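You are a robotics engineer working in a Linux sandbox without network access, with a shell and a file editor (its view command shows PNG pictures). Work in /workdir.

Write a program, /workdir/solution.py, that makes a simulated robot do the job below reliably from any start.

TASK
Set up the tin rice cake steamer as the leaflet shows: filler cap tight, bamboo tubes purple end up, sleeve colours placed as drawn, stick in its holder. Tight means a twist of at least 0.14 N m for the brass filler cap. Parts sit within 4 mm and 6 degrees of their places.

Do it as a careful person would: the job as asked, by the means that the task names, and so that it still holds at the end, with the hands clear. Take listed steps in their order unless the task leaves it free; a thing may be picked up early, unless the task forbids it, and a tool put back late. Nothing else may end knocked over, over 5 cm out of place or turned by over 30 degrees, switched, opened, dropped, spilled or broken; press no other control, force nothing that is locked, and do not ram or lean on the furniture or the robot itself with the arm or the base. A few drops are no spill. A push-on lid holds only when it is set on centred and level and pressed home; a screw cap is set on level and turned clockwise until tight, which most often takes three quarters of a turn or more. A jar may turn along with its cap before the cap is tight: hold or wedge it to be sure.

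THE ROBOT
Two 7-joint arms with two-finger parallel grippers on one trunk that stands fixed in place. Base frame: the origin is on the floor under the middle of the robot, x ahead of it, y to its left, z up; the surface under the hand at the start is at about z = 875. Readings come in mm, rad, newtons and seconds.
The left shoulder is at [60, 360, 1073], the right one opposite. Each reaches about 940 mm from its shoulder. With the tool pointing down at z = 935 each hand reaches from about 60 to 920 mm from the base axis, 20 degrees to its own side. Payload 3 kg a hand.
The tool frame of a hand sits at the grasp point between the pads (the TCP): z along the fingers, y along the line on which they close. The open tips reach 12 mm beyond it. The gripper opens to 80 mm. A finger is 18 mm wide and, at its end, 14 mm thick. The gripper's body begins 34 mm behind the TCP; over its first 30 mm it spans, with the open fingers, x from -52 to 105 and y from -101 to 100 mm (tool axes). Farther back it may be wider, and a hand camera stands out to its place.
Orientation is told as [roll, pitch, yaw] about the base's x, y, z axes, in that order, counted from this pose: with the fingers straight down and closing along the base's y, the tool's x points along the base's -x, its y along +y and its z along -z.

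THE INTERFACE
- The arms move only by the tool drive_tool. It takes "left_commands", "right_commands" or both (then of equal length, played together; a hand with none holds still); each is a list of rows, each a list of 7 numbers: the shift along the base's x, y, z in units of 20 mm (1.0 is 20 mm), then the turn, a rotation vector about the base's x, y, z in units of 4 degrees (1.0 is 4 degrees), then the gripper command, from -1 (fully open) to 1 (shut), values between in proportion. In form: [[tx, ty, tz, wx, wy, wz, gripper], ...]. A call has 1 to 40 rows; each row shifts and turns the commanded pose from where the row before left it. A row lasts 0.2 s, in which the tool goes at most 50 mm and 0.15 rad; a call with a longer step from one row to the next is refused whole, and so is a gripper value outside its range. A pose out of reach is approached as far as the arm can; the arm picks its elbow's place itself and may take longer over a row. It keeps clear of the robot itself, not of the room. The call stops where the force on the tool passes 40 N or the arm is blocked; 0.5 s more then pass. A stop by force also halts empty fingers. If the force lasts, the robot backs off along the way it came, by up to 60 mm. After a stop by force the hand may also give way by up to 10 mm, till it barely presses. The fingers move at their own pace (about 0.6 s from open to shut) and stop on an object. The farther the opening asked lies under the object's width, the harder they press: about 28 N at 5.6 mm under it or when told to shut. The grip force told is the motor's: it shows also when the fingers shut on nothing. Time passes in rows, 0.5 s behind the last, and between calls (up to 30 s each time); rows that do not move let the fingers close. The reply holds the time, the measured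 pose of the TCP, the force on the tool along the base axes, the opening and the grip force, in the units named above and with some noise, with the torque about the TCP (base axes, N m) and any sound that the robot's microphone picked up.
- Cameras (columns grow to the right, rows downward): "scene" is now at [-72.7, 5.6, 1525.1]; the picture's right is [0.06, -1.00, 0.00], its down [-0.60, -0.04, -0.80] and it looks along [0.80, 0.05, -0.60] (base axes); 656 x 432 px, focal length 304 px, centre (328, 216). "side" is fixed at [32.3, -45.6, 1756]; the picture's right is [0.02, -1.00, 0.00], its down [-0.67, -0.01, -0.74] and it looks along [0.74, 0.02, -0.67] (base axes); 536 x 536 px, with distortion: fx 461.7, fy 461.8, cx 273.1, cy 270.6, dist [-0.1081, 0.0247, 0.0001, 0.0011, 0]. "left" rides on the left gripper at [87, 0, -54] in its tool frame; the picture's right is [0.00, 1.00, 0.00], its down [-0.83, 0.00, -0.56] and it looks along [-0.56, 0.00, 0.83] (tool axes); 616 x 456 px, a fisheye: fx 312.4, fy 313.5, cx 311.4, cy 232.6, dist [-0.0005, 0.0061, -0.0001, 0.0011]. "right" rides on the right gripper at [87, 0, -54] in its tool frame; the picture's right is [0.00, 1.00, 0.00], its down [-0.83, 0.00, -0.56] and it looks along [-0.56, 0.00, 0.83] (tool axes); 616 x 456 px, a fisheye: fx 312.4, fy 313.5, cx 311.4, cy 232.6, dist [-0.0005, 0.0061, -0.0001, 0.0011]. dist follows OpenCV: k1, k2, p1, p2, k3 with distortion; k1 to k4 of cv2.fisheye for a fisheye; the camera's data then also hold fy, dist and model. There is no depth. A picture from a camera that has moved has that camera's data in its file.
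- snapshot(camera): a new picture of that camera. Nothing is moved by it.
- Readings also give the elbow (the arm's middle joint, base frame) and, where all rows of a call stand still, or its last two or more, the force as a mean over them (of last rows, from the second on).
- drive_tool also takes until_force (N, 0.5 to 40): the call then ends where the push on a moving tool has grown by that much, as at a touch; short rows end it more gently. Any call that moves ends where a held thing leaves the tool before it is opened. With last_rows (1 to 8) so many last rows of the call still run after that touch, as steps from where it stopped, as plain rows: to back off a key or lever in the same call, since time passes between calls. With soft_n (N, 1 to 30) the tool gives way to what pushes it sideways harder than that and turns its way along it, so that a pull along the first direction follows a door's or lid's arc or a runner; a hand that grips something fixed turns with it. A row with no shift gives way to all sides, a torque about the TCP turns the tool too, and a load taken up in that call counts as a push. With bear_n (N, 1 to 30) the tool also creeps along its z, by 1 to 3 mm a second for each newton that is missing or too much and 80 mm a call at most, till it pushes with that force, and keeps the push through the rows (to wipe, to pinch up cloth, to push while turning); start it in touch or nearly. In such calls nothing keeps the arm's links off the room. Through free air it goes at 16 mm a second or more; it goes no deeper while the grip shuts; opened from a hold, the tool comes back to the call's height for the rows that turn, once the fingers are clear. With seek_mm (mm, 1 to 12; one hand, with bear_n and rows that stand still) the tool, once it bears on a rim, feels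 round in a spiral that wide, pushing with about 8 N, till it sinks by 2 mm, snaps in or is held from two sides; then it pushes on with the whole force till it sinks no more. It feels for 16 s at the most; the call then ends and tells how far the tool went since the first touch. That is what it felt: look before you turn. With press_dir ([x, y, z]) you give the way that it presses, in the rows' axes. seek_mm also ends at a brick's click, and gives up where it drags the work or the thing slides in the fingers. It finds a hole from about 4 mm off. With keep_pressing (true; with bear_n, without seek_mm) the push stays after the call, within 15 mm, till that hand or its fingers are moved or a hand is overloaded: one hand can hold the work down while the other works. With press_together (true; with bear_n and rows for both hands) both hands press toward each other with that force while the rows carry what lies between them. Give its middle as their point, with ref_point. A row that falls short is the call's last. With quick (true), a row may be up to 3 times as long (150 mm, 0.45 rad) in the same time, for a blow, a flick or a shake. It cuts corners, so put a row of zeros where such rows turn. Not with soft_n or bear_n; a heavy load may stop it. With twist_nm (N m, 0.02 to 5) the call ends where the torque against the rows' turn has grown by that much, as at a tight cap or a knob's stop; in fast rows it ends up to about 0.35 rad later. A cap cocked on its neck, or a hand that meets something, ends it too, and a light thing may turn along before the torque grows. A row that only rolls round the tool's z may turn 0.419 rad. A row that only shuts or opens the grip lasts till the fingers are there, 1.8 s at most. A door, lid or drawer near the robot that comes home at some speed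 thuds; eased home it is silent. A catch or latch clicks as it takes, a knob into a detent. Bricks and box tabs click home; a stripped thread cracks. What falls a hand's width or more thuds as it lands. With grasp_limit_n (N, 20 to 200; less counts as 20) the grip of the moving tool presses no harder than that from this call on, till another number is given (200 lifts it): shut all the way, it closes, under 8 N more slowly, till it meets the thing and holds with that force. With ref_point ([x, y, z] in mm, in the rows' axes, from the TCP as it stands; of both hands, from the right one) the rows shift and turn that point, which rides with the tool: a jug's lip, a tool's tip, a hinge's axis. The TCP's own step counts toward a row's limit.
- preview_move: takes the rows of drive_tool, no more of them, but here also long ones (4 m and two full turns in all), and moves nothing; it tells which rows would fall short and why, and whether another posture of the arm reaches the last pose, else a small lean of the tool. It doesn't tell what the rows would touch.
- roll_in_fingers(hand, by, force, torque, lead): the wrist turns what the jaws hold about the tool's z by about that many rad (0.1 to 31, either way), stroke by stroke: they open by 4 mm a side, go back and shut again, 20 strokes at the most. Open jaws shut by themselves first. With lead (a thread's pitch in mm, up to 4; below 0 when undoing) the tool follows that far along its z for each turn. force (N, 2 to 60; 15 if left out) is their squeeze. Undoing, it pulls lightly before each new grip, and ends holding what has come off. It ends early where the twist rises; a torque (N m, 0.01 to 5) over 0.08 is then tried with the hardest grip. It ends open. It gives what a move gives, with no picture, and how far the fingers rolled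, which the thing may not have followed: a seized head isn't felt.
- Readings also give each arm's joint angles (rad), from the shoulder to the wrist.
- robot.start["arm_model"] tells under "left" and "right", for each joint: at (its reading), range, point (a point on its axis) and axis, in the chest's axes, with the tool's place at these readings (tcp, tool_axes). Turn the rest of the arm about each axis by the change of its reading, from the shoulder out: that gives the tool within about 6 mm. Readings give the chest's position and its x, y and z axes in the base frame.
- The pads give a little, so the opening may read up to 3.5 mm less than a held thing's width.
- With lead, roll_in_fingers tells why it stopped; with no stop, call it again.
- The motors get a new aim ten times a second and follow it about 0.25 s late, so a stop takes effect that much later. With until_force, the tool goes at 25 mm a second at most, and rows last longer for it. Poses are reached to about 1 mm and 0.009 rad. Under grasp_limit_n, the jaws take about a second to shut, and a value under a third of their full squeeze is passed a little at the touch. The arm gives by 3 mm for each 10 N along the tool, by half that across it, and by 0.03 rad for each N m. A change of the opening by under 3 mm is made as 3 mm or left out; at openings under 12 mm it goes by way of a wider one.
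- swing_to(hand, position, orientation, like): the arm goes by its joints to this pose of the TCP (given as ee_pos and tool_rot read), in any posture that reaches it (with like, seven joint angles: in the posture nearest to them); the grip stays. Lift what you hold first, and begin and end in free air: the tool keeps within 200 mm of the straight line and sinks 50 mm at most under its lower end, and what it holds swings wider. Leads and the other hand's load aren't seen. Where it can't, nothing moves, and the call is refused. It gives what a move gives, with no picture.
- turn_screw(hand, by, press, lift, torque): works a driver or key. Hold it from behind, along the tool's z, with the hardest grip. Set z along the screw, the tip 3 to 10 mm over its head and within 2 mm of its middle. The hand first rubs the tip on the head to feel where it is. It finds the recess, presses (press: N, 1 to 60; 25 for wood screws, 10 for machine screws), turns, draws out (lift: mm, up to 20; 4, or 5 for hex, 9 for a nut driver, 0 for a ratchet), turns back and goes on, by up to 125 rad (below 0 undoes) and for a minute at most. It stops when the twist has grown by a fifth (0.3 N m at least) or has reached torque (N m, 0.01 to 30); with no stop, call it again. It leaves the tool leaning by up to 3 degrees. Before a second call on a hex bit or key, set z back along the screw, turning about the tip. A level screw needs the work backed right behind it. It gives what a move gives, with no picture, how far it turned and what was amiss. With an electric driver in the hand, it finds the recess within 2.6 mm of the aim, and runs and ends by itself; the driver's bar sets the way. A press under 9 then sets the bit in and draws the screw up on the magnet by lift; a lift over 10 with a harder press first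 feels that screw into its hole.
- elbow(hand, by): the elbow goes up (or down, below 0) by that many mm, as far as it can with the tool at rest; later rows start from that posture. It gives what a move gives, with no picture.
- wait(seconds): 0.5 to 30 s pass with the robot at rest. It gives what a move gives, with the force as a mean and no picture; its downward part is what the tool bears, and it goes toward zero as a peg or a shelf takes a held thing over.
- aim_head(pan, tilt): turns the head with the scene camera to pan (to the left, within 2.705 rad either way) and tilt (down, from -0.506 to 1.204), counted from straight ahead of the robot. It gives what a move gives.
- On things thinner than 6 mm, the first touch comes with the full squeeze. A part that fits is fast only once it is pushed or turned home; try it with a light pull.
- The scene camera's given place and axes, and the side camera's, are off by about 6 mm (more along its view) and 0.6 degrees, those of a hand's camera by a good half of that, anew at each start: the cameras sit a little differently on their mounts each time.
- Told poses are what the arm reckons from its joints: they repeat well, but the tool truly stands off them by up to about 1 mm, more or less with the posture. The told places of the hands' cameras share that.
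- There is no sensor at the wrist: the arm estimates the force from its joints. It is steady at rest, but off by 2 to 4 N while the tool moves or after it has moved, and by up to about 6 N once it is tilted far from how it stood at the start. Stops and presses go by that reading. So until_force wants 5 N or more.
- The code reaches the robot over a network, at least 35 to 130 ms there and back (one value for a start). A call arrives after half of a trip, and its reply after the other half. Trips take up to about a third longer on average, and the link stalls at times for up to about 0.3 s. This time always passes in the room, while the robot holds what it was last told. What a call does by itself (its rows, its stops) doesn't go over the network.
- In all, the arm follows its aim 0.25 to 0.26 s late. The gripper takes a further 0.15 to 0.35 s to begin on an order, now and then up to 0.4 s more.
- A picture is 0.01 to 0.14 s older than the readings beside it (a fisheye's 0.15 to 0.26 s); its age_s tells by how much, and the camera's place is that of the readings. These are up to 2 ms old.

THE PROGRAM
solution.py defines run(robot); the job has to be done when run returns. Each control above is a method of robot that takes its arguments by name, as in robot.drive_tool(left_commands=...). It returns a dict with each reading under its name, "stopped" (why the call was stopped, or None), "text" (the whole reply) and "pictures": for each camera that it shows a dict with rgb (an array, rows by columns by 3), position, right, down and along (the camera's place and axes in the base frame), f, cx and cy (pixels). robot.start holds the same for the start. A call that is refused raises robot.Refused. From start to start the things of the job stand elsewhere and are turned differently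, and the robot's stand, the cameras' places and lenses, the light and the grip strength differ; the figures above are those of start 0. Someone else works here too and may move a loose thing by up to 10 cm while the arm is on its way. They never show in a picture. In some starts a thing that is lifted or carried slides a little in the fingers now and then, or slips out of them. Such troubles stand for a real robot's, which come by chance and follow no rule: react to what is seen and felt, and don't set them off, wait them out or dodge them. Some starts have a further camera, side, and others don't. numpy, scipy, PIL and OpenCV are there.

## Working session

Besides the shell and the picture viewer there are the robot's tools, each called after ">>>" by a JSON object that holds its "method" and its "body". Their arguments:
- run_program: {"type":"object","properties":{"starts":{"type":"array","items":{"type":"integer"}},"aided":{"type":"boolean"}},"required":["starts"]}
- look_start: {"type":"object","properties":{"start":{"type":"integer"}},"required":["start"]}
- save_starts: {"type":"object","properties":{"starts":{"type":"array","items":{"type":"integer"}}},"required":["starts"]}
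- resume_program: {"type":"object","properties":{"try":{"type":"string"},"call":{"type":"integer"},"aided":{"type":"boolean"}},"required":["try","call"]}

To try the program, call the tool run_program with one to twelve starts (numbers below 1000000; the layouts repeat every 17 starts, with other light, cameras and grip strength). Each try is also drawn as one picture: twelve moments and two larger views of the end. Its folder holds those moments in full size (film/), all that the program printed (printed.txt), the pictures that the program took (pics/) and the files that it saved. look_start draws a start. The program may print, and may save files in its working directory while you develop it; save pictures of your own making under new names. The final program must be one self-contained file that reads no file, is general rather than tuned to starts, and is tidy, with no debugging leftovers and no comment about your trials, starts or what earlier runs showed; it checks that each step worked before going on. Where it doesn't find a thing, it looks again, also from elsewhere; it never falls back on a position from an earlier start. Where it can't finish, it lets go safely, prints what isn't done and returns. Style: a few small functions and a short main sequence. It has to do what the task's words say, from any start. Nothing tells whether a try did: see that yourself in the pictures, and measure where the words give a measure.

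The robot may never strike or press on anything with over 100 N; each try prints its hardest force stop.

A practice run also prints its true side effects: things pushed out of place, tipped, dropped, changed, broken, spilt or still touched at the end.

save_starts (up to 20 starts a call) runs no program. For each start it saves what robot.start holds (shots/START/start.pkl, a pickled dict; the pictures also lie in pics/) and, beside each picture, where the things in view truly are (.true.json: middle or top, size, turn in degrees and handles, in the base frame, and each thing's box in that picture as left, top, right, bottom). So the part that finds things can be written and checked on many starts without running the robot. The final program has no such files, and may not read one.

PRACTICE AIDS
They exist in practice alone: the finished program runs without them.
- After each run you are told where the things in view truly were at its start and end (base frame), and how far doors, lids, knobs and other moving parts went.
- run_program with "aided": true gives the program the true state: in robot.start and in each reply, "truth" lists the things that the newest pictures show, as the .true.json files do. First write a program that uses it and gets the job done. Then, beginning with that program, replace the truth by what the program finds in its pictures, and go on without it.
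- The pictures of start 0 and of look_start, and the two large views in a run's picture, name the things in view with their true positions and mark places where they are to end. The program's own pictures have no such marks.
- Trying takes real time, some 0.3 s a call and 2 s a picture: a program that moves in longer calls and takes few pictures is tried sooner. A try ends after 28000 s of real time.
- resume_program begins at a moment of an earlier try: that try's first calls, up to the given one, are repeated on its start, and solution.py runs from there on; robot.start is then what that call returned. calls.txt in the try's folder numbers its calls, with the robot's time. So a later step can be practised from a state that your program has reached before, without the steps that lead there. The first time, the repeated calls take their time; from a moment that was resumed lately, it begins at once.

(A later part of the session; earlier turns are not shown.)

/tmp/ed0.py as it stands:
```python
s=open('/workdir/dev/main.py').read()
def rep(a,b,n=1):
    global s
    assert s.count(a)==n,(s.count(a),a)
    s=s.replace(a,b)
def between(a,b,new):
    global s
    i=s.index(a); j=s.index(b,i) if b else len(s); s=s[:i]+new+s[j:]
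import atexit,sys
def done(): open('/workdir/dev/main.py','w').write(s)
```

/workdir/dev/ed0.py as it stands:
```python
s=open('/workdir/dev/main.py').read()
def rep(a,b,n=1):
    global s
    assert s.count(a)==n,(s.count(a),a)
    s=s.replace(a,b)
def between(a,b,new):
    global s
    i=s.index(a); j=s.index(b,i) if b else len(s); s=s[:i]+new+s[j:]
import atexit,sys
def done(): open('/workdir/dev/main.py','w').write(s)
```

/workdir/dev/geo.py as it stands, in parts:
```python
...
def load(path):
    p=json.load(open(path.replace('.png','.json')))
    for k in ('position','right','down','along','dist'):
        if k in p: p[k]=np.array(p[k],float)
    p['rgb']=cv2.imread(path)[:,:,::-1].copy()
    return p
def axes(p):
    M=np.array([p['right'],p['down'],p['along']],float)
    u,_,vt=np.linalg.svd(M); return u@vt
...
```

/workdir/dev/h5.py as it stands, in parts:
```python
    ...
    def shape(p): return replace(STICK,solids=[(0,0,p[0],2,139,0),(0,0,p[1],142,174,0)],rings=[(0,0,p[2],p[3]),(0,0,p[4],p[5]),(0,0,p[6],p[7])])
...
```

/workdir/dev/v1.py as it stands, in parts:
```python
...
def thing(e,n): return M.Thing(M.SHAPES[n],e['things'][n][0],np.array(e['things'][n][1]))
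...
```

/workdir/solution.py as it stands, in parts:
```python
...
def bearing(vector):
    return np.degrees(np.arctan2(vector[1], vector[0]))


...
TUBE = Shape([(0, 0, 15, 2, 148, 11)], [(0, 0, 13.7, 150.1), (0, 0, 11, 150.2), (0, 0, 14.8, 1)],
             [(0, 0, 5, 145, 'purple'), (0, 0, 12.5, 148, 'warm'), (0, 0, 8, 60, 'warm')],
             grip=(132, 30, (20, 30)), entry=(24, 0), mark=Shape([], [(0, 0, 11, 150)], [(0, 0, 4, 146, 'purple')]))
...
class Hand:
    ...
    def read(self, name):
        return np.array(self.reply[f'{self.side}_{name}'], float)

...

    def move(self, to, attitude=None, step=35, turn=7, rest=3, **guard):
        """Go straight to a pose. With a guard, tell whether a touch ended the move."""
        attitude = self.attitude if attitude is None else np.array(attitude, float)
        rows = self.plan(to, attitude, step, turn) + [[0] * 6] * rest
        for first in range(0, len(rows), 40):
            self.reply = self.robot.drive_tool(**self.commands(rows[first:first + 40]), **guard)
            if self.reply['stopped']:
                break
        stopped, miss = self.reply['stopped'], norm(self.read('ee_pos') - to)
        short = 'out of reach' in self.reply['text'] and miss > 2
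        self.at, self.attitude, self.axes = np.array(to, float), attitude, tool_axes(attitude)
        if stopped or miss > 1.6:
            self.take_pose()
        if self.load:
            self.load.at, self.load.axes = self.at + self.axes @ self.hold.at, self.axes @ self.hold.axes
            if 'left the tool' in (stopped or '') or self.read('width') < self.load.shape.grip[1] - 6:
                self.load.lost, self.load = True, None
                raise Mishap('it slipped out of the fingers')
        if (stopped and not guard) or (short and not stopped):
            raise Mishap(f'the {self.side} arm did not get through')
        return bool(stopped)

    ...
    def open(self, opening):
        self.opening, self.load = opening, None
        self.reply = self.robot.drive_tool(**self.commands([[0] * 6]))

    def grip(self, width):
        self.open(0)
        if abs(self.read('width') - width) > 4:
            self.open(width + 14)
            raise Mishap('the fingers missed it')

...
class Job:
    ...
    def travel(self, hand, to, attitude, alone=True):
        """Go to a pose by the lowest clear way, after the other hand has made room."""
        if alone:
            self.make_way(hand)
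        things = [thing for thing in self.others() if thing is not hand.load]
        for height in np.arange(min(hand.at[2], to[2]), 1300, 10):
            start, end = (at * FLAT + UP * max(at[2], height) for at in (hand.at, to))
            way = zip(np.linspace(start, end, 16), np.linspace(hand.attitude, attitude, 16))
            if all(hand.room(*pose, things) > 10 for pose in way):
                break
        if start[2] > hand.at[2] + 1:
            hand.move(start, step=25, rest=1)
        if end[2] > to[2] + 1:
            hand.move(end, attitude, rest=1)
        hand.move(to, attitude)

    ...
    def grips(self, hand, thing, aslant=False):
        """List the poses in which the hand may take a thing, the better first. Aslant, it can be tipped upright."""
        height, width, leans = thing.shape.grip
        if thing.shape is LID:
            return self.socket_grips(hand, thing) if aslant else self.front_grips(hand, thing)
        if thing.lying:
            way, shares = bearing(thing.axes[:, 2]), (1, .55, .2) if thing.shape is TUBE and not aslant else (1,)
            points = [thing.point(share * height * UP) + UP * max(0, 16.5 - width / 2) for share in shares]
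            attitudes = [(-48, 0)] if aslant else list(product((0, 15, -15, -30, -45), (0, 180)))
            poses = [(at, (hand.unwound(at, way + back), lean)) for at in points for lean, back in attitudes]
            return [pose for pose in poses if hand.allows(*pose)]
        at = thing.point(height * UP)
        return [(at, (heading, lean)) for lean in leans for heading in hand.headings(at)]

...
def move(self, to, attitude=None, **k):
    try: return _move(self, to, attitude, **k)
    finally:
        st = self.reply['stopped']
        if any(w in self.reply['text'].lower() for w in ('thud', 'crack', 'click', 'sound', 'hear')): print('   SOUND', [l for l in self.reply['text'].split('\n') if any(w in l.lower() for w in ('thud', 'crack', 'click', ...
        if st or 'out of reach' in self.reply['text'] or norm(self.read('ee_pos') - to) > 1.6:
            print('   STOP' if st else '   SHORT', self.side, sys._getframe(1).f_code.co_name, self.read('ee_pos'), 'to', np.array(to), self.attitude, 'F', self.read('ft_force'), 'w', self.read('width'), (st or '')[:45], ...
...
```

>>> {"method": "run_program", "body": {"starts": [76,79,74,80], "aided": true}}

```text
start 76: the program ran to its end; ended at 1426 s after 733 calls; force stops 0; side effects: none; picture: runs/055_start76/film.png
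truly, at the start (base frame, mm): tin steamer boiler middle [688.0, 308.0, 935.0], turned -89.0 degrees; tin nozzle lid middle [679.0, 39.0, 898.0], turned -54.0 degrees; bamboo tube middle [738.0, -110.0, 956.0], turned -89.0 degrees; cloth grip sleeve middle [636.0, -149.0, 916.0], turned -89.0 degrees; bamboo tube middle [739.0, -166.0, 956.0], turned -89.0 degrees; cloth grip sleeve middle [637.0, -213.0, 916.0], turned -89.0 degrees; bamboo tube middle [740.0, -222.0, 956.0], turned -89.0 degrees; cloth grip sleeve middle [634.0, -85.0, 916.0], turned -89.0 degrees; push stick middle [740.0, -269.0, 969.0], turned -89.0 degrees; brass filler cap middle [641.0, -267.0, 897.0], turned -89.0 degrees; steamer parts tray middle [682.0, -79.0, 892.0], turned -89.0 degrees; ice block middle [861.0, 238.0, 896.0], turned -180.0 degrees
truly, at the end (base frame, mm): tin steamer boiler middle [694.0, 307.0, 935.0], turned -90.0 degrees; tin nozzle lid middle [695.0, 307.0, 990.0], turned -90.0 degrees; bamboo tube middle [715.0, 352.0, 1058.0], turned 32.0 degrees; cloth grip sleeve middle [645.0, 306.0, 1042.0], turned 99.0 degrees; bamboo tube middle [715.0, 262.0, 1058.0], turned 19.0 degrees; cloth grip sleeve middle [716.0, 262.0, 1042.0], turned 37.0 degrees; bamboo tube middle [644.0, 307.0, 1058.0], turned 27.0 degrees; cloth grip sleeve middle [715.0, 352.0, 1042.0], turned -55.0 degrees; push stick middle [634.0, 232.0, 987.0], turned -128.0 degrees; brass filler cap middle [749.0, 307.0, 1000.0], turned 108.0 degrees; steamer leaflet middle [698.0, 658.0, 1008.0], turned -90.0 degrees
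truly, parts that move: bowl cabinet left drawer slides from 0 (shut) to 328 (open) mm: 0 at the start, 0 to 0 on the way, 0 at the end; bowl cabinet right drawer slides from 0 (shut) to 328 (open) mm: 0 at the start, 0 to 0 on the way, 0 at the end; ice crusher lid turns from 0 (shut) to 110 (open) degrees: -0 at the start, -0 to -0 on the way, -0 at the end
['put on the cap: dropped on purpose', 'put in the left tube: dropped on purpose', 'put in the red sleeve: dropped on purpose', 'put in the stick: dropped on purpose', 'The steamer is set up.'] POSTURE left [-0.965, -0.468, 0.744] [-0.122, -0.321, 0.07] [ 519.9  379.5 1210.3] [0.5 0.3]

start 79: the program ran to its end; ended at 1524 s after 799 calls; force stops 0; side effects: none; picture: runs/055_start79/film.png
truly, at the start (base frame, mm): tin steamer boiler middle [679.0, 196.0, 935.0], turned -96.0 degrees; tin nozzle lid middle [690.0, -62.0, 898.0], turned -55.0 degrees; bamboo tube middle [745.0, -213.0, 956.0], turned -90.0 degrees; cloth grip sleeve middle [642.0, -249.0, 916.0], turned -90.0 degrees; bamboo tube middle [745.0, -269.0, 956.0], turned -90.0 degrees; cloth grip sleeve middle [642.0, -313.0, 916.0], turned -90.0 degrees; bamboo tube middle [745.0, -325.0, 956.0], turned -90.0 degrees; cloth grip sleeve middle [642.0, -185.0, 916.0], turned -90.0 degrees; push stick middle [743.0, -371.0, 969.0], turned -90.0 degrees; brass filler cap middle [645.0, -367.0, 897.0], turned -90.0 degrees
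truly, at the end (base frame, mm): tin steamer boiler middle [680.0, 196.0, 935.0], turned -98.0 degrees; tin nozzle lid middle [680.0, 196.0, 990.0], turned -99.0 degrees; bamboo tube middle [707.0, 237.0, 1058.0], turned 18.0 degrees; cloth grip sleeve middle [630.0, 202.0, 1042.0], turned -59.0 degrees; bamboo tube middle [694.0, 148.0, 1058.0], turned 16.0 degrees; cloth grip sleeve middle [694.0, 147.0, 1042.0], turned -12.0 degrees; bamboo tube middle [630.0, 202.0, 1058.0], turned 13.0 degrees; cloth grip sleeve middle [708.0, 236.0, 1042.0], turned 36.0 degrees; push stick middle [747.0, 2.0, 889.0], turned 103.0 degrees; brass filler cap middle [735.0, 188.0, 1000.0], turned 160.0 degrees; steamer leaflet middle [677.0, 545.0, 1008.0], turned -89.0 degrees; steamer parts tray middle [690.0, -180.0, 892.0], turned -90.0 degrees
truly, parts that move: bowl cabinet left drawer slides from 0 (shut) to 328 (open) mm: 0 at the start, 0 to 0 on the way, 0 at the end; bowl cabinet right drawer slides from 0 (shut) to 328 (open) mm: 0 at the start, 0 to 0 on the way, 0 at the end; ice crusher lid turns from 0 (shut) to 110 (open) degrees: -0 at the start, -0 to -0 on the way, -0 at the end
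['While lifting the hand: the left arm did not get through', 'put in the stick: the left arm did not get through', 'While lifting the hand: the left arm did not get through', 'put in the stick: the left arm did not get through', 'While lifting the hand: the left arm did not get through', 'Not done: put in the stick, and all that follows it.'] Not done: put in the stick, and all that follows it.

start 74: the program ran to its end; ended at 2802 s after 1157 calls; force stops 0; side effects: none; picture: runs/055_start74/film.png
truly, at the start (base frame, mm): tin steamer boiler middle [657.0, 251.0, 935.0], turned -91.0 degrees; tin nozzle lid middle [698.0, -5.0, 898.0], turned -59.0 degrees; bamboo tube middle [743.0, -159.0, 956.0], turned -94.0 degrees; cloth grip sleeve middle [637.0, -188.0, 916.0], turned -94.0 degrees; bamboo tube middle [739.0, -215.0, 956.0], turned -94.0 degrees; cloth grip sleeve middle [633.0, -252.0, 916.0], turned -94.0 degrees; bamboo tube middle [735.0, -271.0, 956.0], turned -94.0 degrees; cloth grip sleeve middle [642.0, -124.0, 916.0], turned -94.0 degrees; push stick middle [730.0, -317.0, 969.0], turned -94.0 degrees; brass filler cap middle [632.0, -306.0, 897.0], turned -94.0 degrees; steamer parts tray middle [690.0, -122.0, 892.0], turned -94.0 degrees; ice block middle [861.0, 188.0, 896.0], turned 180.0 degrees; ice block middle [885.0, 140.0, 896.0], turned 180.0 degrees; ice tub middle [885.0, 165.0, 890.0], turned 180.0 degrees; ice block middle [909.0, 188.0, 896.0], turned 180.0 degrees
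truly, at the end (base frame, mm): tin steamer boiler middle [657.0, 251.0, 935.0], turned -93.0 degrees; tin nozzle lid middle [656.0, 250.0, 990.0], turned -93.0 degrees; bamboo tube middle [679.0, 295.0, 1058.0], turned 15.0 degrees; cloth grip sleeve middle [606.0, 252.0, 1042.0], turned -59.0 degrees; bamboo tube middle [675.0, 204.0, 1058.0], turned 1.0 degrees; cloth grip sleeve middle [674.0, 203.0, 1042.0], turned 1.0 degrees; bamboo tube middle [606.0, 252.0, 1058.0], turned 18.0 degrees; cloth grip sleeve middle [679.0, 294.0, 1042.0], turned 28.0 degrees; push stick middle [657.0, 78.0, 891.0], turned -51.0 degrees; brass filler cap middle [712.0, 248.0, 1000.0], turned 141.0 degrees; steamer leaflet middle [674.0, 617.0, 1008.0], turned -92.0 degrees; steamer parts tray middle [690.0, -122.0, 892.0], turned -94.0 degrees
truly, parts that move: bowl cabinet left drawer slides from 0 (shut) to 328 (open) mm: 0 at the start, 0 to 0 on the way, 0 at the end; bowl cabinet right drawer slides from 0 (shut) to 328 (open) mm: 0 at the start, 0 to 0 on the way, 0 at the end; ice crusher lid turns from 0 (shut) to 110 (open) degrees: -0 at the start, -0 to -0 on the way, -0 at the end
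['put in the stick: there is no room for the left hand', 'put in the stick: there is no room for the left hand', 'put in the stick: there is no room for the left hand', 'put in the stick: there is no room for the left hand', 'put in the stick: there is no room for the left hand', 'Not done: put in the stick, and all that follows it.'] Not done: put in the stick, and all that follows it.

start 80: the program ran to its end; ended at 1503 s after 751 calls; force stops 0; side effects: none; picture: runs/055_start80/film.png
truly, at the start (base frame, mm): tin steamer boiler middle [665.0, 245.0, 935.0], turned -90.0 degrees; tin nozzle lid middle [690.0, -12.0, 898.0], turned -55.0 degrees; bamboo tube middle [745.0, -163.0, 956.0], turned -90.0 degrees; cloth grip sleeve middle [642.0, -199.0, 916.0], turned -90.0 degrees; bamboo tube middle [745.0, -219.0, 956.0], turned -90.0 degrees; cloth grip sleeve middle [642.0, -263.0, 916.0], turned -90.0 degrees; bamboo tube middle [745.0, -275.0, 956.0], turned -90.0 degrees; cloth grip sleeve middle [642.0, -135.0, 916.0], turned -90.0 degrees; push stick middle [743.0, -321.0, 969.0], turned -90.0 degrees; brass filler cap middle [645.0, -317.0, 897.0], turned -90.0 degrees; ice block middle [861.0, 188.0, 896.0], turned -180.0 degrees; ice block middle [885.0, 140.0, 896.0], turned -180.0 degrees; ice tub middle [885.0, 165.0, 890.0], turned -180.0 degrees; ice block middle [909.0, 188.0, 896.0], turned -180.0 degrees; melamine bowl middle [885.0, 325.0, 903.0], turned -180.0 degrees; steamer parts tray middle [690.0, -130.0, 892.0], turned -90.0 degrees
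truly, at the end (base frame, mm): tin steamer boiler middle [666.0, 243.0, 935.0], turned -91.0 degrees; tin nozzle lid middle [666.0, 243.0, 990.0], turned -91.0 degrees; bamboo tube middle [688.0, 288.0, 1058.0], turned 19.0 degrees; cloth grip sleeve middle [617.0, 244.0, 1042.0], turned -40.0 degrees; bamboo tube middle [686.0, 198.0, 1058.0], turned 145.0 degrees; cloth grip sleeve middle [687.0, 197.0, 1042.0], turned -64.0 degrees; bamboo tube middle [617.0, 244.0, 1058.0], turned 22.0 degrees; cloth grip sleeve middle [689.0, 287.0, 1042.0], turned -47.0 degrees; push stick middle [602.0, 170.0, 986.0], turned 34.0 degrees; brass filler cap middle [721.0, 242.0, 1000.0], turned -176.0 degrees; steamer leaflet middle [695.0, 628.0, 1008.0], turned -90.0 degrees; steamer parts tray middle [690.0, -130.0, 892.0], turned -90.0 degrees
truly, parts that move: bowl cabinet left drawer slides from 0 (shut) to 328 (open) mm: 0 at the start, 0 to 0 on the way, 0 at the end; mould plunger slides from 0 (shut) to 12 (open) mm: -0 at the start, -0 to -0 on the way, -0 at the end; bowl cabinet right drawer slides from 0 (shut) to 328 (open) mm: 0 at the start, 0 to 0 on the way, 0 at the end; ice crusher lid turns from 0 (shut) to 110 (open) degrees: -0 at the start, -0 to -0 on the way, -0 at the end
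['put on the cap: dropped on purpose', 'put in the right tube: dropped on purpose', 'put in the red sleeve: dropped on purpose', 'While looking closely: the left hand cannot look there', 'put in the stick: dropped on purpose', 'The steamer is set up.'] The steamer is set up.
```

```bash
cd /workdir; for k in 79 74; do echo "=== $k"; sed -n '/TIPPED stick/,$p' runs/055_start$k/out.txt | grep -v "LOW\|POSTURE\|by sight" | cut -c1-230 | head -24; done
```

```text
=== 79
  TIPPED stick [702.5 -10.  881. ] [([747.0, 2.0, 889.0], 87)]
put in the stick: dropped on purpose
   SEE rim #120 left r12 0.63 by inspect [680.5 195.3 973. ] d[-0.  -0.4  0. ] tilt 0.0  0.2s
   SEE rim #120 left r0 0.63 by inspect [680.5 195.3 973. ] d[-0.  -0.4  0. ] tilt 0.0  0.2s
   SEE rim #120 left r12 0.60 by inspect [680.8 196.  973. ] d[ 0.3  0.3 -0. ] tilt 0.0  0.2s
   SEE rim #120 left r0 0.60 by inspect [680.8 196.  973. ] d[ 0.3  0.3 -0. ] tilt 0.0  0.2s
   SEE rim #120 left r12 0.62 by inspect [680.4 195.5 973. ] d[-0.1 -0.1 -0. ] tilt 0.0  0.2s
   SEE rim #120 left r0 0.62 by inspect [680.4 195.5 973. ] d[-0.1 -0.1 -0. ] tilt 0.0  0.2s
   SEE stick #123 right r200 0.56 by search [665.8 -36.  887.2] d tilt 87.8 ERR [-1.7 -1.5  1.5] tt 87 53.2s
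While looking closely: the left hand cannot look there
   SEE stick #126 right r14 0.68 by search [666.  -34.2 884.9] d[ 0.2  1.7 -2.3] tilt 87.2 ERR [-1.1 -0.8  0.1] tt 87 0.1s
   CHOOSE left [811.2  30.1 901.6] [23.9 15. ] room 12.6 stretch 703
   SHORT left travel [ 791.1   52.5 1142.8] to [ 811.2   30.1 1136.6] [22.4 14.2] F [-0.4  1.2 -0.7] w 28.6  [0.37, 0.99, 0.3, 0.414, -0.445, 1.597, 0.862]
put in the stick: the left arm did not get through
   SHORT left clear_hands [ 789.3   53.6 1150.1] to [ 791.1   52.5 1192.8] [22.4 14.4] F [ 1.3  0.5 -1.1] w 40.5  [0.37, 0.969, 0.284, 0.429, -0.429, 1.593, 0.86]
While lifting the hand: the left arm did not get through
   SEE rim #128 left r12 0.63 by inspect [680.7 195.6 972.9] d[ 0.2  0.3 -0.1] tilt 0.0  0.2s
   SEE rim #128 left r0 0.63 by inspect [680.7 195.6 972.9] d[ 0.2  0.3 -0.1] tilt 0.0  0.2s
   SEE rim #128 left r12 0.60 by inspect [680.9 196.  973. ] d[ 0.4  0.8 -0. ] tilt 0.0  0.2s
   SEE rim #128 left r0 0.60 by inspect [680.9 196.  973. ] d[ 0.4  0.8 -0. ] tilt 0.0  0.2s
   SEE rim #128 left r12 0.58 by inspect [680.9 195.3 973.1] d[0.4 0.  0.1] tilt 0.0  0.2s
   SEE rim #128 left r0 0.58 by inspect [680.9 195.3 973.1] d[0.4 0.  0.1] tilt 0.0  0.2s
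   SHORT right travel [ 605.6  -35.4 1197. ] to [ 604.5  -34.2 1198.4] [ 0.1 -0. ] F [ 1.3 -0.7  0.6] w 80.1  [0.379, 0.25, 0.188, 1.422, -0.049, 1.477, 0.564]
   SEE stick #130 right r8 0.57 by refresh [662.9 -34.2 884.9] d[-3.2  0.  -0. ] tilt 85.7 ERR [-4.2 -1.2  2.4] tt 87 0.0s
=== 74
  TIPPED stick [648.9  49.6 881. ] [([657.0, 78.0, 891.0], 90)]
put in the stick: dropped on purpose
   SEE rim #220 left r12 0.66 by inspect [656.3 250.6 973.2] d[ 0.1 -0.1  0.2] tilt 0.0  0.4s
   SEE rim #220 left r0 0.66 by inspect [656.3 250.6 973.2] d[ 0.1 -0.1  0.2] tilt 0.0  0.3s
   SEE rim #220 left r12 0.66 by inspect [656.3 250.6 973.2] d[ 0.1 -0.1  0.2] tilt 0.0  0.2s
   SEE rim #220 left r0 0.66 by inspect [656.3 250.6 973.2] d[ 0.1 -0.1  0.2] tilt 0.0  0.2s
   SEE rim #220 left r12 0.65 by inspect [656.4 250.5 973.1] d[ 0.2 -0.1  0.1] tilt 0.0  0.2s
   SEE rim #220 left r0 0.66 by inspect [656.3 250.6 973.1] d[ 0.2 -0.1  0.1] tilt 0.0  0.2s
   SEE stick #223 right r200 0.59 by search [589.2  22.9 886.2] d tilt 89.1 ERR [-0.6  0.9 -3.4] tt 90 61.0s
   SHORT left travel [ 619.1   50.3 1031.4] to [ 621.1   49.5 1030.6] [39.6 20.1] F [ 0.4  2.1 -0.3] w 79.8  [0.23, 0.284, 0.384, 1.852, -0.536, 0.995, 1.574]
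   SEE stick #225 left r14 0.62 by search [590.   21.8 890.2] d[ 0.8 -1.1  4. ] tilt 89.8 ERR [ 0.4 -0.4 -0.6] tt 90 0.1s
  MISHAP choose: there is no room for the left hand
put in the stick: there is no room for the left hand
   SEE rim #227 left r12 0.66 by inspect [656.4 250.5 973.2] d[ 0.1 -0.1  0.2] tilt 0.0  0.2s
   SEE rim #227 left r0 0.66 by inspect [656.4 250.5 973.2] d[ 0.1 -0.1  0.2] tilt 0.0  0.2s
   SEE rim #227 left r12 0.65 by inspect [656.3 250.5 973.2] d[ 0.  -0.1  0.2] tilt 0.0  0.3s
   SEE rim #227 left r0 0.65 by inspect [656.3 250.5 973.2] d[ 0.  -0.1  0.2] tilt 0.0  0.3s
   SEE rim #227 left r12 0.66 by inspect [656.4 250.5 973.2] d[ 0.1 -0.1  0.2] tilt 0.0  0.2s
   SEE rim #227 left r0 0.66 by inspect [656.4 250.5 973.2] d[ 0.1 -0.1  0.2] tilt 0.0  0.2s
   SEE stick #229 right r8 0.59 by refresh [587.1  21.8 890.2] d[-2.9  0.  -0. ] tilt 89.4 ERR [-2.8  0.   0. ] tt 90 0.0s
   SEE stick #229 right r0 0.59 by refresh [587.3  22.1 890.2] d[-2.7  0.3 -0. ] tilt 89.4 ERR [-2.6  0.3  0. ] tt 90 0.0s
   SEE stick #229 right r8 0.57 by refresh [590.2  24.7 890.2] d[0.2 2.9 0. ] tilt 91.8 ERR [ 1.   2.1 -3.5] tt 90 0.0s
   SEE stick #229 right r0 0.58 by refresh [590.1  24.1 890.2] d[0.  2.3 0. ] tilt 91.8 ERR [ 0.6  1.6 -3.5] tt 90 0.0s
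   SEE stick #229 right r8 0.55 by refresh [595.5  28.4 890.2] d[5.5 6.6 0. ] tilt 94.1 ERR [ 6.5  5.2 -7. ] tt 90 0.0s
```

```bash
cd /workdir; dev/py - <<'E'
exec(open('/workdir/dev/ed0.py').read())
rep('''    def move(self, to, attitude=None, step=35, turn=7, rest=3, **guard):
        """Go straight to a pose. With a guard, tell whether a touch ended the move."""''','''    def move(self, to, attitude=None, step=35, turn=7, rest=3, slack=2, **guard):
        """Go straight to a pose, or within the slack of it. With a guard, tell whether a touch ended the move."""''')
rep("'out of reach' in self.reply['text'] and miss > 2","'out of reach' in self.reply['text'] and miss > slack")
rep("            hand.move(end, attitude, rest=1)\n","            hand.move(end, attitude, rest=1, slack=40)\n")
rep("self.read('width') < self.load.shape.grip[1] - 6:","self.read('width') < self.load.shape.grip[1] / 3:")
rep("        if abs(self.read('width') - width) > 4:","        if not width - 9 < self.read('width') < width + 4:")
rep("""            way, shares = bearing(thing.axes[:, 2]), (1, .55, .2) if thing.shape is TUBE and not aslant else (1,)
""","""            way, shares = bearing(thing.axes[:, 2]), (1, .55, .2) if height > 100 and not aslant else (1,)
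""")
done()
E
cat > dev/x_stick.py <<'E'


_steps = steps
def steps(job):
    s = list(_steps(job)); return s[:3] + s[-1:]
TRIES = 5
E
dev/buildtip 7; cat dev/x_stick.py >> solution.py; grep -c "held thing" runs/0[45]*/out.txt | awk -F: '{s+=$2} END{print s}'; grep -h "held thing" runs/0[345]*/out.txt | sed 's/.* w \([0-9.-]*\) stopped.*/\1/' | sort -n | uniq -c | tail -8
```

```text
1091 dev/main.py
27
      1 19.6
      1 20.8
      1 21.1
      1 25.7
      1 25.9
      1 29.2
      1 29.5
      1 29.6
```

```bash
cd /workdir; sed -i 's|self.load.shape.grip\[1\] / 3:|self.load.shape.grip[1] - 9:|' dev/main.py; grep -n "grip\[1\] - 9" dev/main.py; dev/buildtip 7; cat dev/x_stick.py >> solution.py
```

```text
475:            if 'left the tool' in (stopped or '') or self.read('width') < self.load.shape.grip[1] - 9:
1091 dev/main.py
```

>>> {"method": "run_program", "body": {"starts": [74,79,75,77,78,81], "aided": true}}

```text
start 74: the program ran to its end; ended at 357 s after 177 calls; force stops 0; side effects: none; picture: runs/056_start74/film.png
truly, at the start (base frame, mm): tin steamer boiler middle [657.0, 251.0, 935.0], turned -91.0 degrees; tin nozzle lid middle [698.0, -5.0, 898.0], turned -59.0 degrees; bamboo tube middle [743.0, -159.0, 956.0], turned -94.0 degrees; cloth grip sleeve middle [637.0, -188.0, 916.0], turned -94.0 degrees; bamboo tube middle [739.0, -215.0, 956.0], turned -94.0 degrees; cloth grip sleeve middle [633.0, -252.0, 916.0], turned -94.0 degrees; bamboo tube middle [735.0, -271.0, 956.0], turned -94.0 degrees; cloth grip sleeve middle [642.0, -124.0, 916.0], turned -94.0 degrees; push stick middle [730.0, -317.0, 969.0], turned -94.0 degrees; brass filler cap middle [632.0, -306.0, 897.0], turned -94.0 degrees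; steamer parts tray middle [690.0, -122.0, 892.0], turned -94.0 degrees; ice block middle [861.0, 188.0, 896.0], turned 180.0 degrees; ice block middle [885.0, 140.0, 896.0], turned 180.0 degrees; ice tub middle [885.0, 165.0, 890.0], turned 180.0 degrees; ice block middle [909.0, 188.0, 896.0], turned 180.0 degrees
truly, at the end (base frame, mm): tin steamer boiler middle [657.0, 251.0, 935.0], turned -91.0 degrees; tin nozzle lid middle [656.0, 251.0, 990.0], turned -92.0 degrees; bamboo tube middle [742.0, -159.0, 956.0], turned -94.0 degrees; cloth grip sleeve middle [637.0, -188.0, 916.0], turned -94.0 degrees; bamboo tube middle [738.0, -215.0, 956.0], turned -94.0 degrees; cloth grip sleeve middle [632.0, -252.0, 916.0], turned -94.0 degrees; bamboo tube middle [734.0, -271.0, 956.0], turned -94.0 degrees; cloth grip sleeve middle [641.0, -124.0, 916.0], turned -94.0 degrees; push stick middle [594.0, 178.0, 986.0], turned -91.0 degrees; brass filler cap middle [632.0, -306.0, 897.0], turned -94.0 degrees; steamer leaflet middle [674.0, 617.0, 1008.0], turned -92.0 degrees; steamer parts tray middle [690.0, -122.0, 892.0], turned -94.0 degrees
truly, parts that move: bowl cabinet left drawer slides from 0 (shut) to 328 (open) mm: 0 at the start, 0 to 0 on the way, 0 at the end; bowl cabinet right drawer slides from 0 (shut) to 328 (open) mm: 0 at the start, 0 to 0 on the way, 0 at the end
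['put in the stick: dropped on purpose', 'The steamer is set up.'] The steamer is set up.

start 79: the program ran to its end; ended at 455 s after 240 calls; force stops 0; side effects: none; picture: runs/056_start79/film.png
truly, at the start (base frame, mm): tin steamer boiler middle [679.0, 196.0, 935.0], turned -96.0 degrees; tin nozzle lid middle [690.0, -62.0, 898.0], turned -55.0 degrees; bamboo tube middle [745.0, -213.0, 956.0], turned -90.0 degrees; cloth grip sleeve middle [642.0, -249.0, 916.0], turned -90.0 degrees; bamboo tube middle [745.0, -269.0, 956.0], turned -90.0 degrees; cloth grip sleeve middle [642.0, -313.0, 916.0], turned -90.0 degrees; bamboo tube middle [745.0, -325.0, 956.0], turned -90.0 degrees; cloth grip sleeve middle [642.0, -185.0, 916.0], turned -90.0 degrees; push stick middle [743.0, -371.0, 969.0], turned -90.0 degrees; brass filler cap middle [645.0, -367.0, 897.0], turned -90.0 degrees
truly, at the end (base frame, mm): tin steamer boiler middle [679.0, 196.0, 935.0], turned -96.0 degrees; tin nozzle lid middle [679.0, 196.0, 990.0], turned -97.0 degrees; bamboo tube middle [745.0, -213.0, 956.0], turned -90.0 degrees; cloth grip sleeve middle [642.0, -249.0, 916.0], turned -90.0 degrees; bamboo tube middle [745.0, -269.0, 956.0], turned -90.0 degrees; cloth grip sleeve middle [642.0, -313.0, 916.0], turned -90.0 degrees; bamboo tube middle [745.0, -325.0, 956.0], turned -90.0 degrees; cloth grip sleeve middle [642.0, -185.0, 916.0], turned -90.0 degrees; push stick middle [674.0, -135.0, 887.0], turned -159.0 degrees; brass filler cap middle [645.0, -367.0, 897.0], turned -90.0 degrees; steamer leaflet middle [677.0, 545.0, 1008.0], turned -89.0 degrees; steamer parts tray middle [690.0, -180.0, 892.0], turned -90.0 degrees
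truly, parts that move: bowl cabinet left drawer slides from 0 (shut) to 328 (open) mm: 0 at the start, 0 to 0 on the way, 0 at the end; bowl cabinet right drawer slides from 0 (shut) to 328 (open) mm: 0 at the start, 0 to 0 on the way, 0 at the end
['put in the stick: dropped on purpose', 'put in the stick: it slipped out of the fingers', 'put in the stick: it has slid too far in the fingers', 'put in the stick: it has slid too far in the fingers', 'put in the stick: there is no room for the right hand', 'Not done: put in the stick, and all that follows it.'] Not done: put in the stick, and all that follows it.

start 75: the program ran to its end; ended at 926 s after 305 calls; force stops 0; side effects: none; picture: runs/056_start75/film.png
truly, at the start (base frame, mm): tin steamer boiler middle [686.0, 253.0, 935.0], turned -96.0 degrees; tin nozzle lid middle [683.0, -9.0, 898.0], turned -57.0 degrees; bamboo tube middle [733.0, -161.0, 956.0], turned -92.0 degrees; cloth grip sleeve middle [629.0, -194.0, 916.0], turned -92.0 degrees; bamboo tube middle [732.0, -217.0, 956.0], turned -92.0 degrees; cloth grip sleeve middle [627.0, -258.0, 916.0], turned -92.0 degrees; bamboo tube middle [730.0, -273.0, 956.0], turned -92.0 degrees; cloth grip sleeve middle [631.0, -130.0, 916.0], turned -92.0 degrees; push stick middle [727.0, -319.0, 969.0], turned -92.0 degrees; brass filler cap middle [629.0, -312.0, 897.0], turned -92.0 degrees; ice block middle [861.0, 188.0, 896.0], turned -180.0 degrees; ice block middle [885.0, 140.0, 896.0], turned -180.0 degrees; ice tub middle [885.0, 165.0, 890.0], turned -180.0 degrees; steamer parts tray middle [679.0, -126.0, 892.0], turned -92.0 degrees; ice block middle [909.0, 188.0, 896.0], turned -180.0 degrees; garlic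 clove middle [890.0, -10.0, 882.0], turned -90.0 degrees
truly, at the end (base frame, mm): tin steamer boiler middle [686.0, 253.0, 935.0], turned -96.0 degrees; tin nozzle lid middle [686.0, 252.0, 990.0], turned -96.0 degrees; bamboo tube middle [733.0, -161.0, 956.0], turned -92.0 degrees; cloth grip sleeve middle [629.0, -194.0, 916.0], turned -92.0 degrees; bamboo tube middle [732.0, -217.0, 956.0], turned -92.0 degrees; cloth grip sleeve middle [627.0, -258.0, 916.0], turned -92.0 degrees; bamboo tube middle [730.0, -273.0, 956.0], turned -92.0 degrees; cloth grip sleeve middle [631.0, -130.0, 916.0], turned -92.0 degrees; push stick middle [706.0, -61.0, 902.0], turned -142.0 degrees; brass filler cap middle [629.0, -312.0, 897.0], turned -92.0 degrees; steamer leaflet middle [676.0, 608.0, 1008.0], turned -87.0 degrees; steamer parts tray middle [679.0, -126.0, 892.0], turned -92.0 degrees
truly, parts that move: bowl cabinet left drawer slides from 0 (shut) to 328 (open) mm: 0 at the start, 0 to 0 on the way, 0 at the end; bowl cabinet right drawer slides from 0 (shut) to 328 (open) mm: 0 at the start, 0 to 0 on the way, 0 at the end
['While searching: the right hand cannot look there', 'put in the stick: cannot find the stick', 'put in the stick: it is no longer there', 'put in the stick: cannot find the stick', 'put in the stick: cannot find the stick', 'Not done: put in the stick, and all that follows it.'] POSTURE right [-0.766, -0.396, 0.6] [0.021, -0.316, -0.056] [ 519.9 -380.1 1209.9] [ 0.1 -0.2]

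start 77: the program ran to its end; ended at 445 s after 237 calls; force stops 0; side effects: none; picture: runs/056_start77/film.png
truly, at the start (base frame, mm): tin steamer boiler middle [669.0, 194.0, 935.0], turned -94.0 degrees; tin nozzle lid middle [678.0, -62.0, 898.0], turned -56.0 degrees; bamboo tube middle [730.0, -214.0, 956.0], turned -91.0 degrees; cloth grip sleeve middle [627.0, -248.0, 916.0], turned -91.0 degrees; bamboo tube middle [729.0, -270.0, 956.0], turned -91.0 degrees; cloth grip sleeve middle [625.0, -312.0, 916.0], turned -91.0 degrees; bamboo tube middle [728.0, -326.0, 956.0], turned -91.0 degrees; cloth grip sleeve middle [628.0, -184.0, 916.0], turned -91.0 degrees; push stick middle [726.0, -373.0, 969.0], turned -91.0 degrees; brass filler cap middle [627.0, -366.0, 897.0], turned -91.0 degrees; steamer parts tray middle [676.0, -180.0, 892.0], turned -91.0 degrees
truly, at the end (base frame, mm): tin steamer boiler middle [669.0, 194.0, 935.0], turned -94.0 degrees; tin nozzle lid middle [668.0, 194.0, 990.0], turned -94.0 degrees; bamboo tube middle [730.0, -214.0, 956.0], turned -91.0 degrees; cloth grip sleeve middle [627.0, -248.0, 916.0], turned -91.0 degrees; bamboo tube middle [729.0, -270.0, 956.0], turned -91.0 degrees; cloth grip sleeve middle [625.0, -312.0, 916.0], turned -91.0 degrees; bamboo tube middle [728.0, -326.0, 956.0], turned -91.0 degrees; cloth grip sleeve middle [628.0, -184.0, 916.0], turned -91.0 degrees; push stick middle [648.0, -2.0, 889.0], turned -25.0 degrees; brass filler cap middle [627.0, -366.0, 897.0], turned -91.0 degrees; steamer leaflet middle [674.0, 540.0, 1008.0], turned -87.0 degrees; steamer parts tray middle [676.0, -180.0, 892.0], turned -91.0 degrees
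truly, parts that move: bowl cabinet left drawer slides from 0 (shut) to 328 (open) mm: 0 at the start, 0 to 0 on the way, 0 at the end; bowl cabinet right drawer slides from 0 (shut) to 328 (open) mm: 0 at the start, 0 to 0 on the way, 0 at the end
['put in the stick: dropped on purpose', 'put in the stick: it has slid too far in the fingers', 'put in the stick: it has slid too far in the fingers', 'put in the stick: it has slid too far in the fingers', 'put in the stick: it has slid too far in the fingers', 'Not done: put in the stick, and all that follows it.'] Not done: put in the stick, and all that follows it.

start 78: the program ran to its end; ended at 424 s after 229 calls; force stops 0; side effects: none; picture: runs/056_start78/film.png
truly, at the start (base frame, mm): tin steamer boiler middle [682.0, 203.0, 935.0], turned -95.0 degrees; tin nozzle lid middle [686.0, -53.0, 898.0], turned -57.0 degrees; bamboo tube middle [736.0, -206.0, 956.0], turned -92.0 degrees; cloth grip sleeve middle [632.0, -239.0, 916.0], turned -92.0 degrees; bamboo tube middle [735.0, -262.0, 956.0], turned -92.0 degrees; cloth grip sleeve middle [630.0, -303.0, 916.0], turned -92.0 degrees; bamboo tube middle [733.0, -318.0, 956.0], turned -92.0 degrees; cloth grip sleeve middle [634.0, -175.0, 916.0], turned -92.0 degrees; push stick middle [729.0, -364.0, 969.0], turned -92.0 degrees; brass filler cap middle [632.0, -357.0, 897.0], turned -92.0 degrees; ice block middle [861.0, 138.0, 896.0], turned -180.0 degrees; melamine bowl middle [885.0, 275.0, 903.0], turned -180.0 degrees; ice block middle [885.0, 90.0, 896.0], turned -180.0 degrees; ice tub middle [885.0, 115.0, 890.0], turned -180.0 degrees; ice block middle [909.0, 138.0, 896.0], turned -180.0 degrees; steamer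 parts tray middle [682.0, -171.0, 892.0], turned -92.0 degrees
truly, at the end (base frame, mm): tin steamer boiler middle [682.0, 203.0, 935.0], turned -95.0 degrees; tin nozzle lid middle [683.0, 204.0, 990.0], turned -96.0 degrees; bamboo tube middle [736.0, -206.0, 956.0], turned -92.0 degrees; cloth grip sleeve middle [632.0, -239.0, 916.0], turned -92.0 degrees; bamboo tube middle [735.0, -262.0, 956.0], turned -92.0 degrees; cloth grip sleeve middle [630.0, -303.0, 916.0], turned -92.0 degrees; bamboo tube middle [733.0, -318.0, 956.0], turned -92.0 degrees; cloth grip sleeve middle [634.0, -175.0, 916.0], turned -92.0 degrees; push stick middle [772.0, -27.0, 893.0], turned -73.0 degrees; brass filler cap middle [632.0, -357.0, 897.0], turned -92.0 degrees; steamer leaflet middle [678.0, 562.0, 1008.0], turned -86.0 degrees; steamer parts tray middle [682.0, -171.0, 892.0], turned -92.0 degrees
truly, parts that move: bowl cabinet left drawer slides from 0 (shut) to 328 (open) mm: 0 at the start, 0 to 0 on the way, 0 at the end; bowl cabinet right drawer slides from 0 (shut) to 328 (open) mm: 0 at the start, 0 to 0 on the way, 0 at the end
['put in the stick: dropped on purpose', 'put in the stick: there is no room for the left hand', 'put in the stick: there is no room for the left hand', 'put in the stick: there is no room for the left hand', 'put in the stick: there is no room for the left hand', 'Not done: put in the stick, and all that follows it.'] SHORT left travel [ 521.2  380.5 1208.7] to [ 520.  380. 1210.] [ 0.1 -0.3] F [ 2.7 -0.2  2. ] w 38.

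start 81: the program ran to its end; ended at 436 s after 230 calls; force stops 0; side effects: none; picture: runs/056_start81/film.png
truly, at the start (base frame, mm): tin steamer boiler middle [659.0, 211.0, 935.0], turned -91.0 degrees; tin nozzle lid middle [681.0, -65.0, 898.0], turned -52.0 degrees; bamboo tube middle [744.0, -212.0, 956.0], turned -87.0 degrees; cloth grip sleeve middle [643.0, -254.0, 916.0], turned -87.0 degrees; bamboo tube middle [747.0, -268.0, 956.0], turned -87.0 degrees; cloth grip sleeve middle [646.0, -318.0, 916.0], turned -87.0 degrees; bamboo tube middle [750.0, -324.0, 956.0], turned -87.0 degrees; cloth grip sleeve middle [639.0, -190.0, 916.0], turned -87.0 degrees; push stick middle [751.0, -371.0, 969.0], turned -87.0 degrees; brass filler cap middle [652.0, -372.0, 897.0], turned -87.0 degrees; steamer parts tray middle [687.0, -182.0, 892.0], turned -87.0 degrees
truly, at the end (base frame, mm): tin steamer boiler middle [659.0, 211.0, 935.0], turned -91.0 degrees; tin nozzle lid middle [659.0, 211.0, 990.0], turned -92.0 degrees; bamboo tube middle [744.0, -212.0, 956.0], turned -87.0 degrees; cloth grip sleeve middle [643.0, -254.0, 916.0], turned -87.0 degrees; bamboo tube middle [747.0, -268.0, 956.0], turned -87.0 degrees; cloth grip sleeve middle [646.0, -318.0, 916.0], turned -87.0 degrees; bamboo tube middle [750.0, -324.0, 956.0], turned -87.0 degrees; cloth grip sleeve middle [639.0, -190.0, 916.0], turned -87.0 degrees; push stick middle [771.0, -37.0, 892.0], turned -76.0 degrees; brass filler cap middle [652.0, -372.0, 897.0], turned -87.0 degrees; steamer leaflet middle [690.0, 550.0, 1008.0], turned -90.0 degrees; steamer parts tray middle [687.0, -182.0, 892.0], turned -87.0 degrees
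truly, parts that move: bowl cabinet left drawer slides from 0 (shut) to 328 (open) mm: 0 at the start, 0 to 0 on the way, 0 at the end; bowl cabinet right drawer slides from 0 (shut) to 328 (open) mm: 0 at the start, 0 to 0 on the way, 0 at the end
['put in the stick: dropped on purpose', 'put in the stick: there is no room for the right hand', 'put in the stick: there is no room for the right hand', 'put in the stick: there is no room for the right hand', 'put in the stick: there is no room for the right hand', 'Not done: put in the stick, and all that follows it.'] Not done: put in the stick, and all that follows it.
```

```bash
cd /workdir; for k in 74 79 75 77 78 81; do echo "=== $k"; sed -n '/TIPPED stick/,$p' runs/056_start$k/out.txt | grep -v "LOW\|POSTURE\|by sight\|by inspect\|by refresh\|by pick\|SHORT.*travel" | cut -c1-165 | head -13; done
```

```text
=== 74
  TIPPED stick [698.2 -37.  881. ] [([752.0, -43.0, 889.0], 87)]
put in the stick: dropped on purpose
   SEE stick #28 right r200 0.56 by search [666.9 -35.9 887.2] d tilt 89.3 ERR [ 2.2  1.7 -0.7] tt 87 58.8s
   SEE stick #30 right r14 0.63 by search [662.4 -36.9 888.1] d[-4.4 -1.   0.9] tilt 88.1 ERR [-2.2  1.2  2. ] tt 87 0.1s
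   CHOOSE right [821.1 -45.7 902.4] [-3.2 15. ] room 8.6 stretch 693
   LOAD stick #33 right 0.62 tcp in thing [ -6.5   8.1 157.8] tilt 88.2 w 14.8 ERR [0.5 0.7 0.1] tt 87
   CHOOSE right [629.4  12.7 904.2] [179.  15.] room 13.8 stretch 647
   STOP right put_down [628.6  13.5 898.5] to [629.4  12.7 886.2] [179.1  14.6] F [-1.3 -0.3  0.9] w 14.8 stopped in row 17 (right hand): the force on  
   SEE stick #34 left r14 0.51 by lay_aside [778.8  12.  889. ] d[-7.4  1.8  0. ] tilt 90.0 ERR [-7.7 -0.   2. ] tt 88 0.1s
   CHOOSE right [619.8  13.7 898. ] [179.4 -48. ] room 8.3 stretch 480
   SHORT right pick [625.5  13.9 942.7] to [626.8  13.3 943.7] [179.7 -48.2] F [ 1.8 -0.5  0.2] w 14.8  [0.471, 0.412, 0.14, 1.979, -1.585, 0.48, -1.169]
   LOAD stick #37 right 0.58 tcp in thing [ -3.7  -6.3 160.9] tilt 87.8 w 14.8 ERR [-0.5  0.6 -0.4] tt 89
   CHOOSE right [ 588.   173.3 1059.9] [45.4 39.6] room 44.7 stretch 574
=== 79
  TIPPED stick [ 667.  -111.7  881. ] [([685.0, -162.0, 887.0], 88)]
put in the stick: dropped on purpose
   SEE stick #28 right r200 0.42 by search [658.5 -79.  886.1] d tilt 89.7 ERR [ 1.  -0.  -0.3] tt 88 58.0s
   SEE stick #30 right r14 0.55 by search [655.1 -78.9 885.1] d[-3.4  0.1 -1.1] tilt 88.2 ERR [-1.4  0.4  0.8] tt 88 0.1s
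   CHOOSE right [ 665.5 -108.9  895.1] [-71.   0.] room 8.1 stretch 574
   STOP right pick [ 665.7 -108.8  939.7] to [ 665.5 -108.2  940.2] [-71.2  -0.1] F [0.7 1.3 0. ] w 0.0 stopped in row 6 (right hand): the held thing 
put in the stick: it slipped out of the fingers
   SEE stick #36 right r200 0.41 by search [656.5 -73.6 886.2] d tilt 89.7 ERR [ 1.   0.4 -0.4] tt 88 55.4s
   SEE stick #38 right r14 0.55 by search [653.4 -74.2 884.9] d[-3.1 -0.6 -1.3] tilt 88.2 ERR [-0.9  0.2  0.6] tt 88 0.1s
   CHOOSE right [ 663.8 -104.2  894.9] [-70.9   0. ] room 7.9 stretch 575
  MISHAP check_load: it has slid too far in the fingers
put in the stick: it has slid too far in the fingers
   STOP right put_down [661.9 -97.2 894.5] to [662.6 -97.2 870.4] [-70.8   0. ] F [0.3 0.2 1.3] w 6.5 stopped in row 13 (right hand): the force on  
=== 75
  TIPPED stick [683.3  -8.7 881. ] [([706.0, -61.0, 902.0], 78)]
put in the stick: dropped on purpose
   SHORT right clear_hands [ 684.3   -9.8 1096.9] to [ 684.1   -9.9 1098.7] [-66.7  17.2] F [ 0.5  0.  -0.2] w 80.0  [0.489, 0.593, 0.154, 1.164, -0.382, 1.463, 1.84
   SEE stick #30 right r200 0.31 by search [664.3  16.5 886.4] d tilt 89.8 ERR [  7.5   5.1 -15.3] tt 78 53.3s
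While searching: the right hand cannot look there
While searching: the right hand cannot look there
put in the stick: cannot find the stick
   SEE stick #45 right r300 0.37 by search [ 506.8 -186.8  881. ] d tilt 0.1 ERR [-199.4 -125.9   66.5] tt 78 2.0s
   CHOOSE right [ 506.5 -186.9 1040. ] [21.2 28. ] room 81.9 stretch 347
put in the stick: it is no longer there
   SEE stick #51 right r200 0.34 by search [669.    5.3 886.4] d tilt 90.8 ERR [ 20.2   0.1 -16.9] tt 78 51.2s
put in the stick: cannot find the stick
   SEE stick #68 right r200 0.36 by search [668.5   5.8 886.6] d tilt 90.7 ERR [ 19.4   0.2 -16.4] tt 78 52.0s
=== 77
  TIPPED stick [634.4   1.1 881. ] [([649.0, 1.0, 889.0], 87)]
put in the stick: dropped on purpose
   SEE stick #28 right r200 0.54 by search [601.5 -72.9 885.6] d tilt 88.2 ERR [ 0.2 -0.6 -0.7] tt 87 58.5s
   SEE stick #30 left r14 0.67 by search [600.7 -73.  884.4] d[-0.7 -0.1 -1.1] tilt 87.2 ERR [ 0.3 -1.3 -0.3] tt 87 0.1s
   CHOOSE left [649.3  -0.4 897.7] [56.2  0. ] room 10.7 stretch 610
  MISHAP check_load: it has slid too far in the fingers
put in the stick: it has slid too far in the fingers
   STOP left put_down [648.2   0.6 897.4] to [647.9   0.7 880.7] [56.1  0.1] F [ 0.3 -0.2  0.4] w 6.7 stopped in row 16 (left hand): the force on t 
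   CHOOSE left [649.4  -0.1 897.6] [56.3  0. ] room 10.6 stretch 610
  MISHAP check_load: it has slid too far in the fingers
put in the stick: it has slid too far in the fingers
   STOP left put_down [646.5  -1.3 897.5] to [646.6  -1.4 880.3] [56.4 -0.2] F [ 0.2 -0.1  1.8] w 6.7 stopped in row 15 (left hand): the force on t 
   CHOOSE left [648.   -0.7 897.8] [56.6  0. ] room 10.8 stretch 609
=== 78
  TIPPED stick [710.1 -12.  881. ] [([772.0, -25.0, 893.0], 97)]
put in the stick: dropped on purpose
   SHORT right clear_hands [ 711.6  -11.8 1097.5] to [ 710.2  -11.3 1098.3] [33.8  9.9] F [ 1.1  0.7 -1.4] w 80.2  [0.269, 0.52, 0.291, 1.337, -0.141, 1.134, -0.03]
   SEE stick #28 right r200 0.50 by search [689.4 -62.  886.3] d tilt 90.7 ERR [-2.6 -1.5 -7.7] tt 97 57.7s
   SEE stick #30 right r14 0.35 by search [689.  -58.4 887.7] d[-0.4  3.5  1.4] tilt 91.5 ERR [-2.5  0.7 -7.7] tt 97 0.1s
   CHOOSE left [718.2 -46.  895.8] [23.  0.] room 8.8 stretch 691
   LOAD stick #33 left 0.63 tcp in thing [ 3.2 -4.4 28.5] tilt 93.3 w 6.5 ERR [11.9  4.5 -5.3] tt 97
  MISHAP choose: there is no room for the left hand
put in the stick: there is no room for the left hand
   STOP left put_down [727.7 -44.6 893.4] to [727.3 -45.  873.1] [23.7 -0. ] F [1.4 0.9 4.5] w 6.5 stopped in row 15 (left hand): the force on t 
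   CHOOSE left [730.4 -43.4 896.8] [23.9  0. ] room 9.8 stretch 700
   LOAD stick #38 left 0.28 tcp in thing [ 9.5 -3.3 25.5] tilt 93.8 w 6.8 ERR [14.7  5.8 -9.9] tt 97
  MISHAP choose: there is no room for the left hand
=== 81
  TIPPED stick [711.3 -60.4 881. ] [([765.0, -40.0, 893.0], 97)]
put in the stick: dropped on purpose
   SEE stick #28 right r200 0.47 by search [680.7 -66.6 885.4] d tilt 90.8 ERR [-1.4  1.6 -8.7] tt 97 59.8s
   SEE stick #30 right r14 0.34 by search [680.5 -70.  887.6] d[-0.3 -3.4  2.1] tilt 91.1 ERR [-2.2 -0.4 -7.2] tt 97 0.1s
   CHOOSE right [710.4 -59.2 895.9] [19.7  0. ] room 8.9 stretch 635
   LOAD stick #33 right 0.60 tcp in thing [ 3.5  0.7 32.6] tilt 93.5 w 6.7 ERR [ 6.9  3.2 -3.3] tt 96
  MISHAP choose: there is no room for the right hand
put in the stick: there is no room for the right hand
   STOP right put_down [722.3 -55.7 893.2] to [721.5 -55.7 870.4] [19.5  0.1] F [-1.5  0.5  0.6] w 6.7 stopped in row 14 (right hand): the force on  
   CHOOSE right [720.8 -54.3 899.2] [19.6  0. ] room 12.2 stretch 647
   LOAD stick #38 right 0.62 tcp in thing [ 3.2 -2.4 31.6] tilt 95.0 w 6.9 ERR [ 4.   2.2 -1.7] tt 97
  MISHAP choose: there is no room for the right hand
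put in the stick: there is no room for the right hand
```

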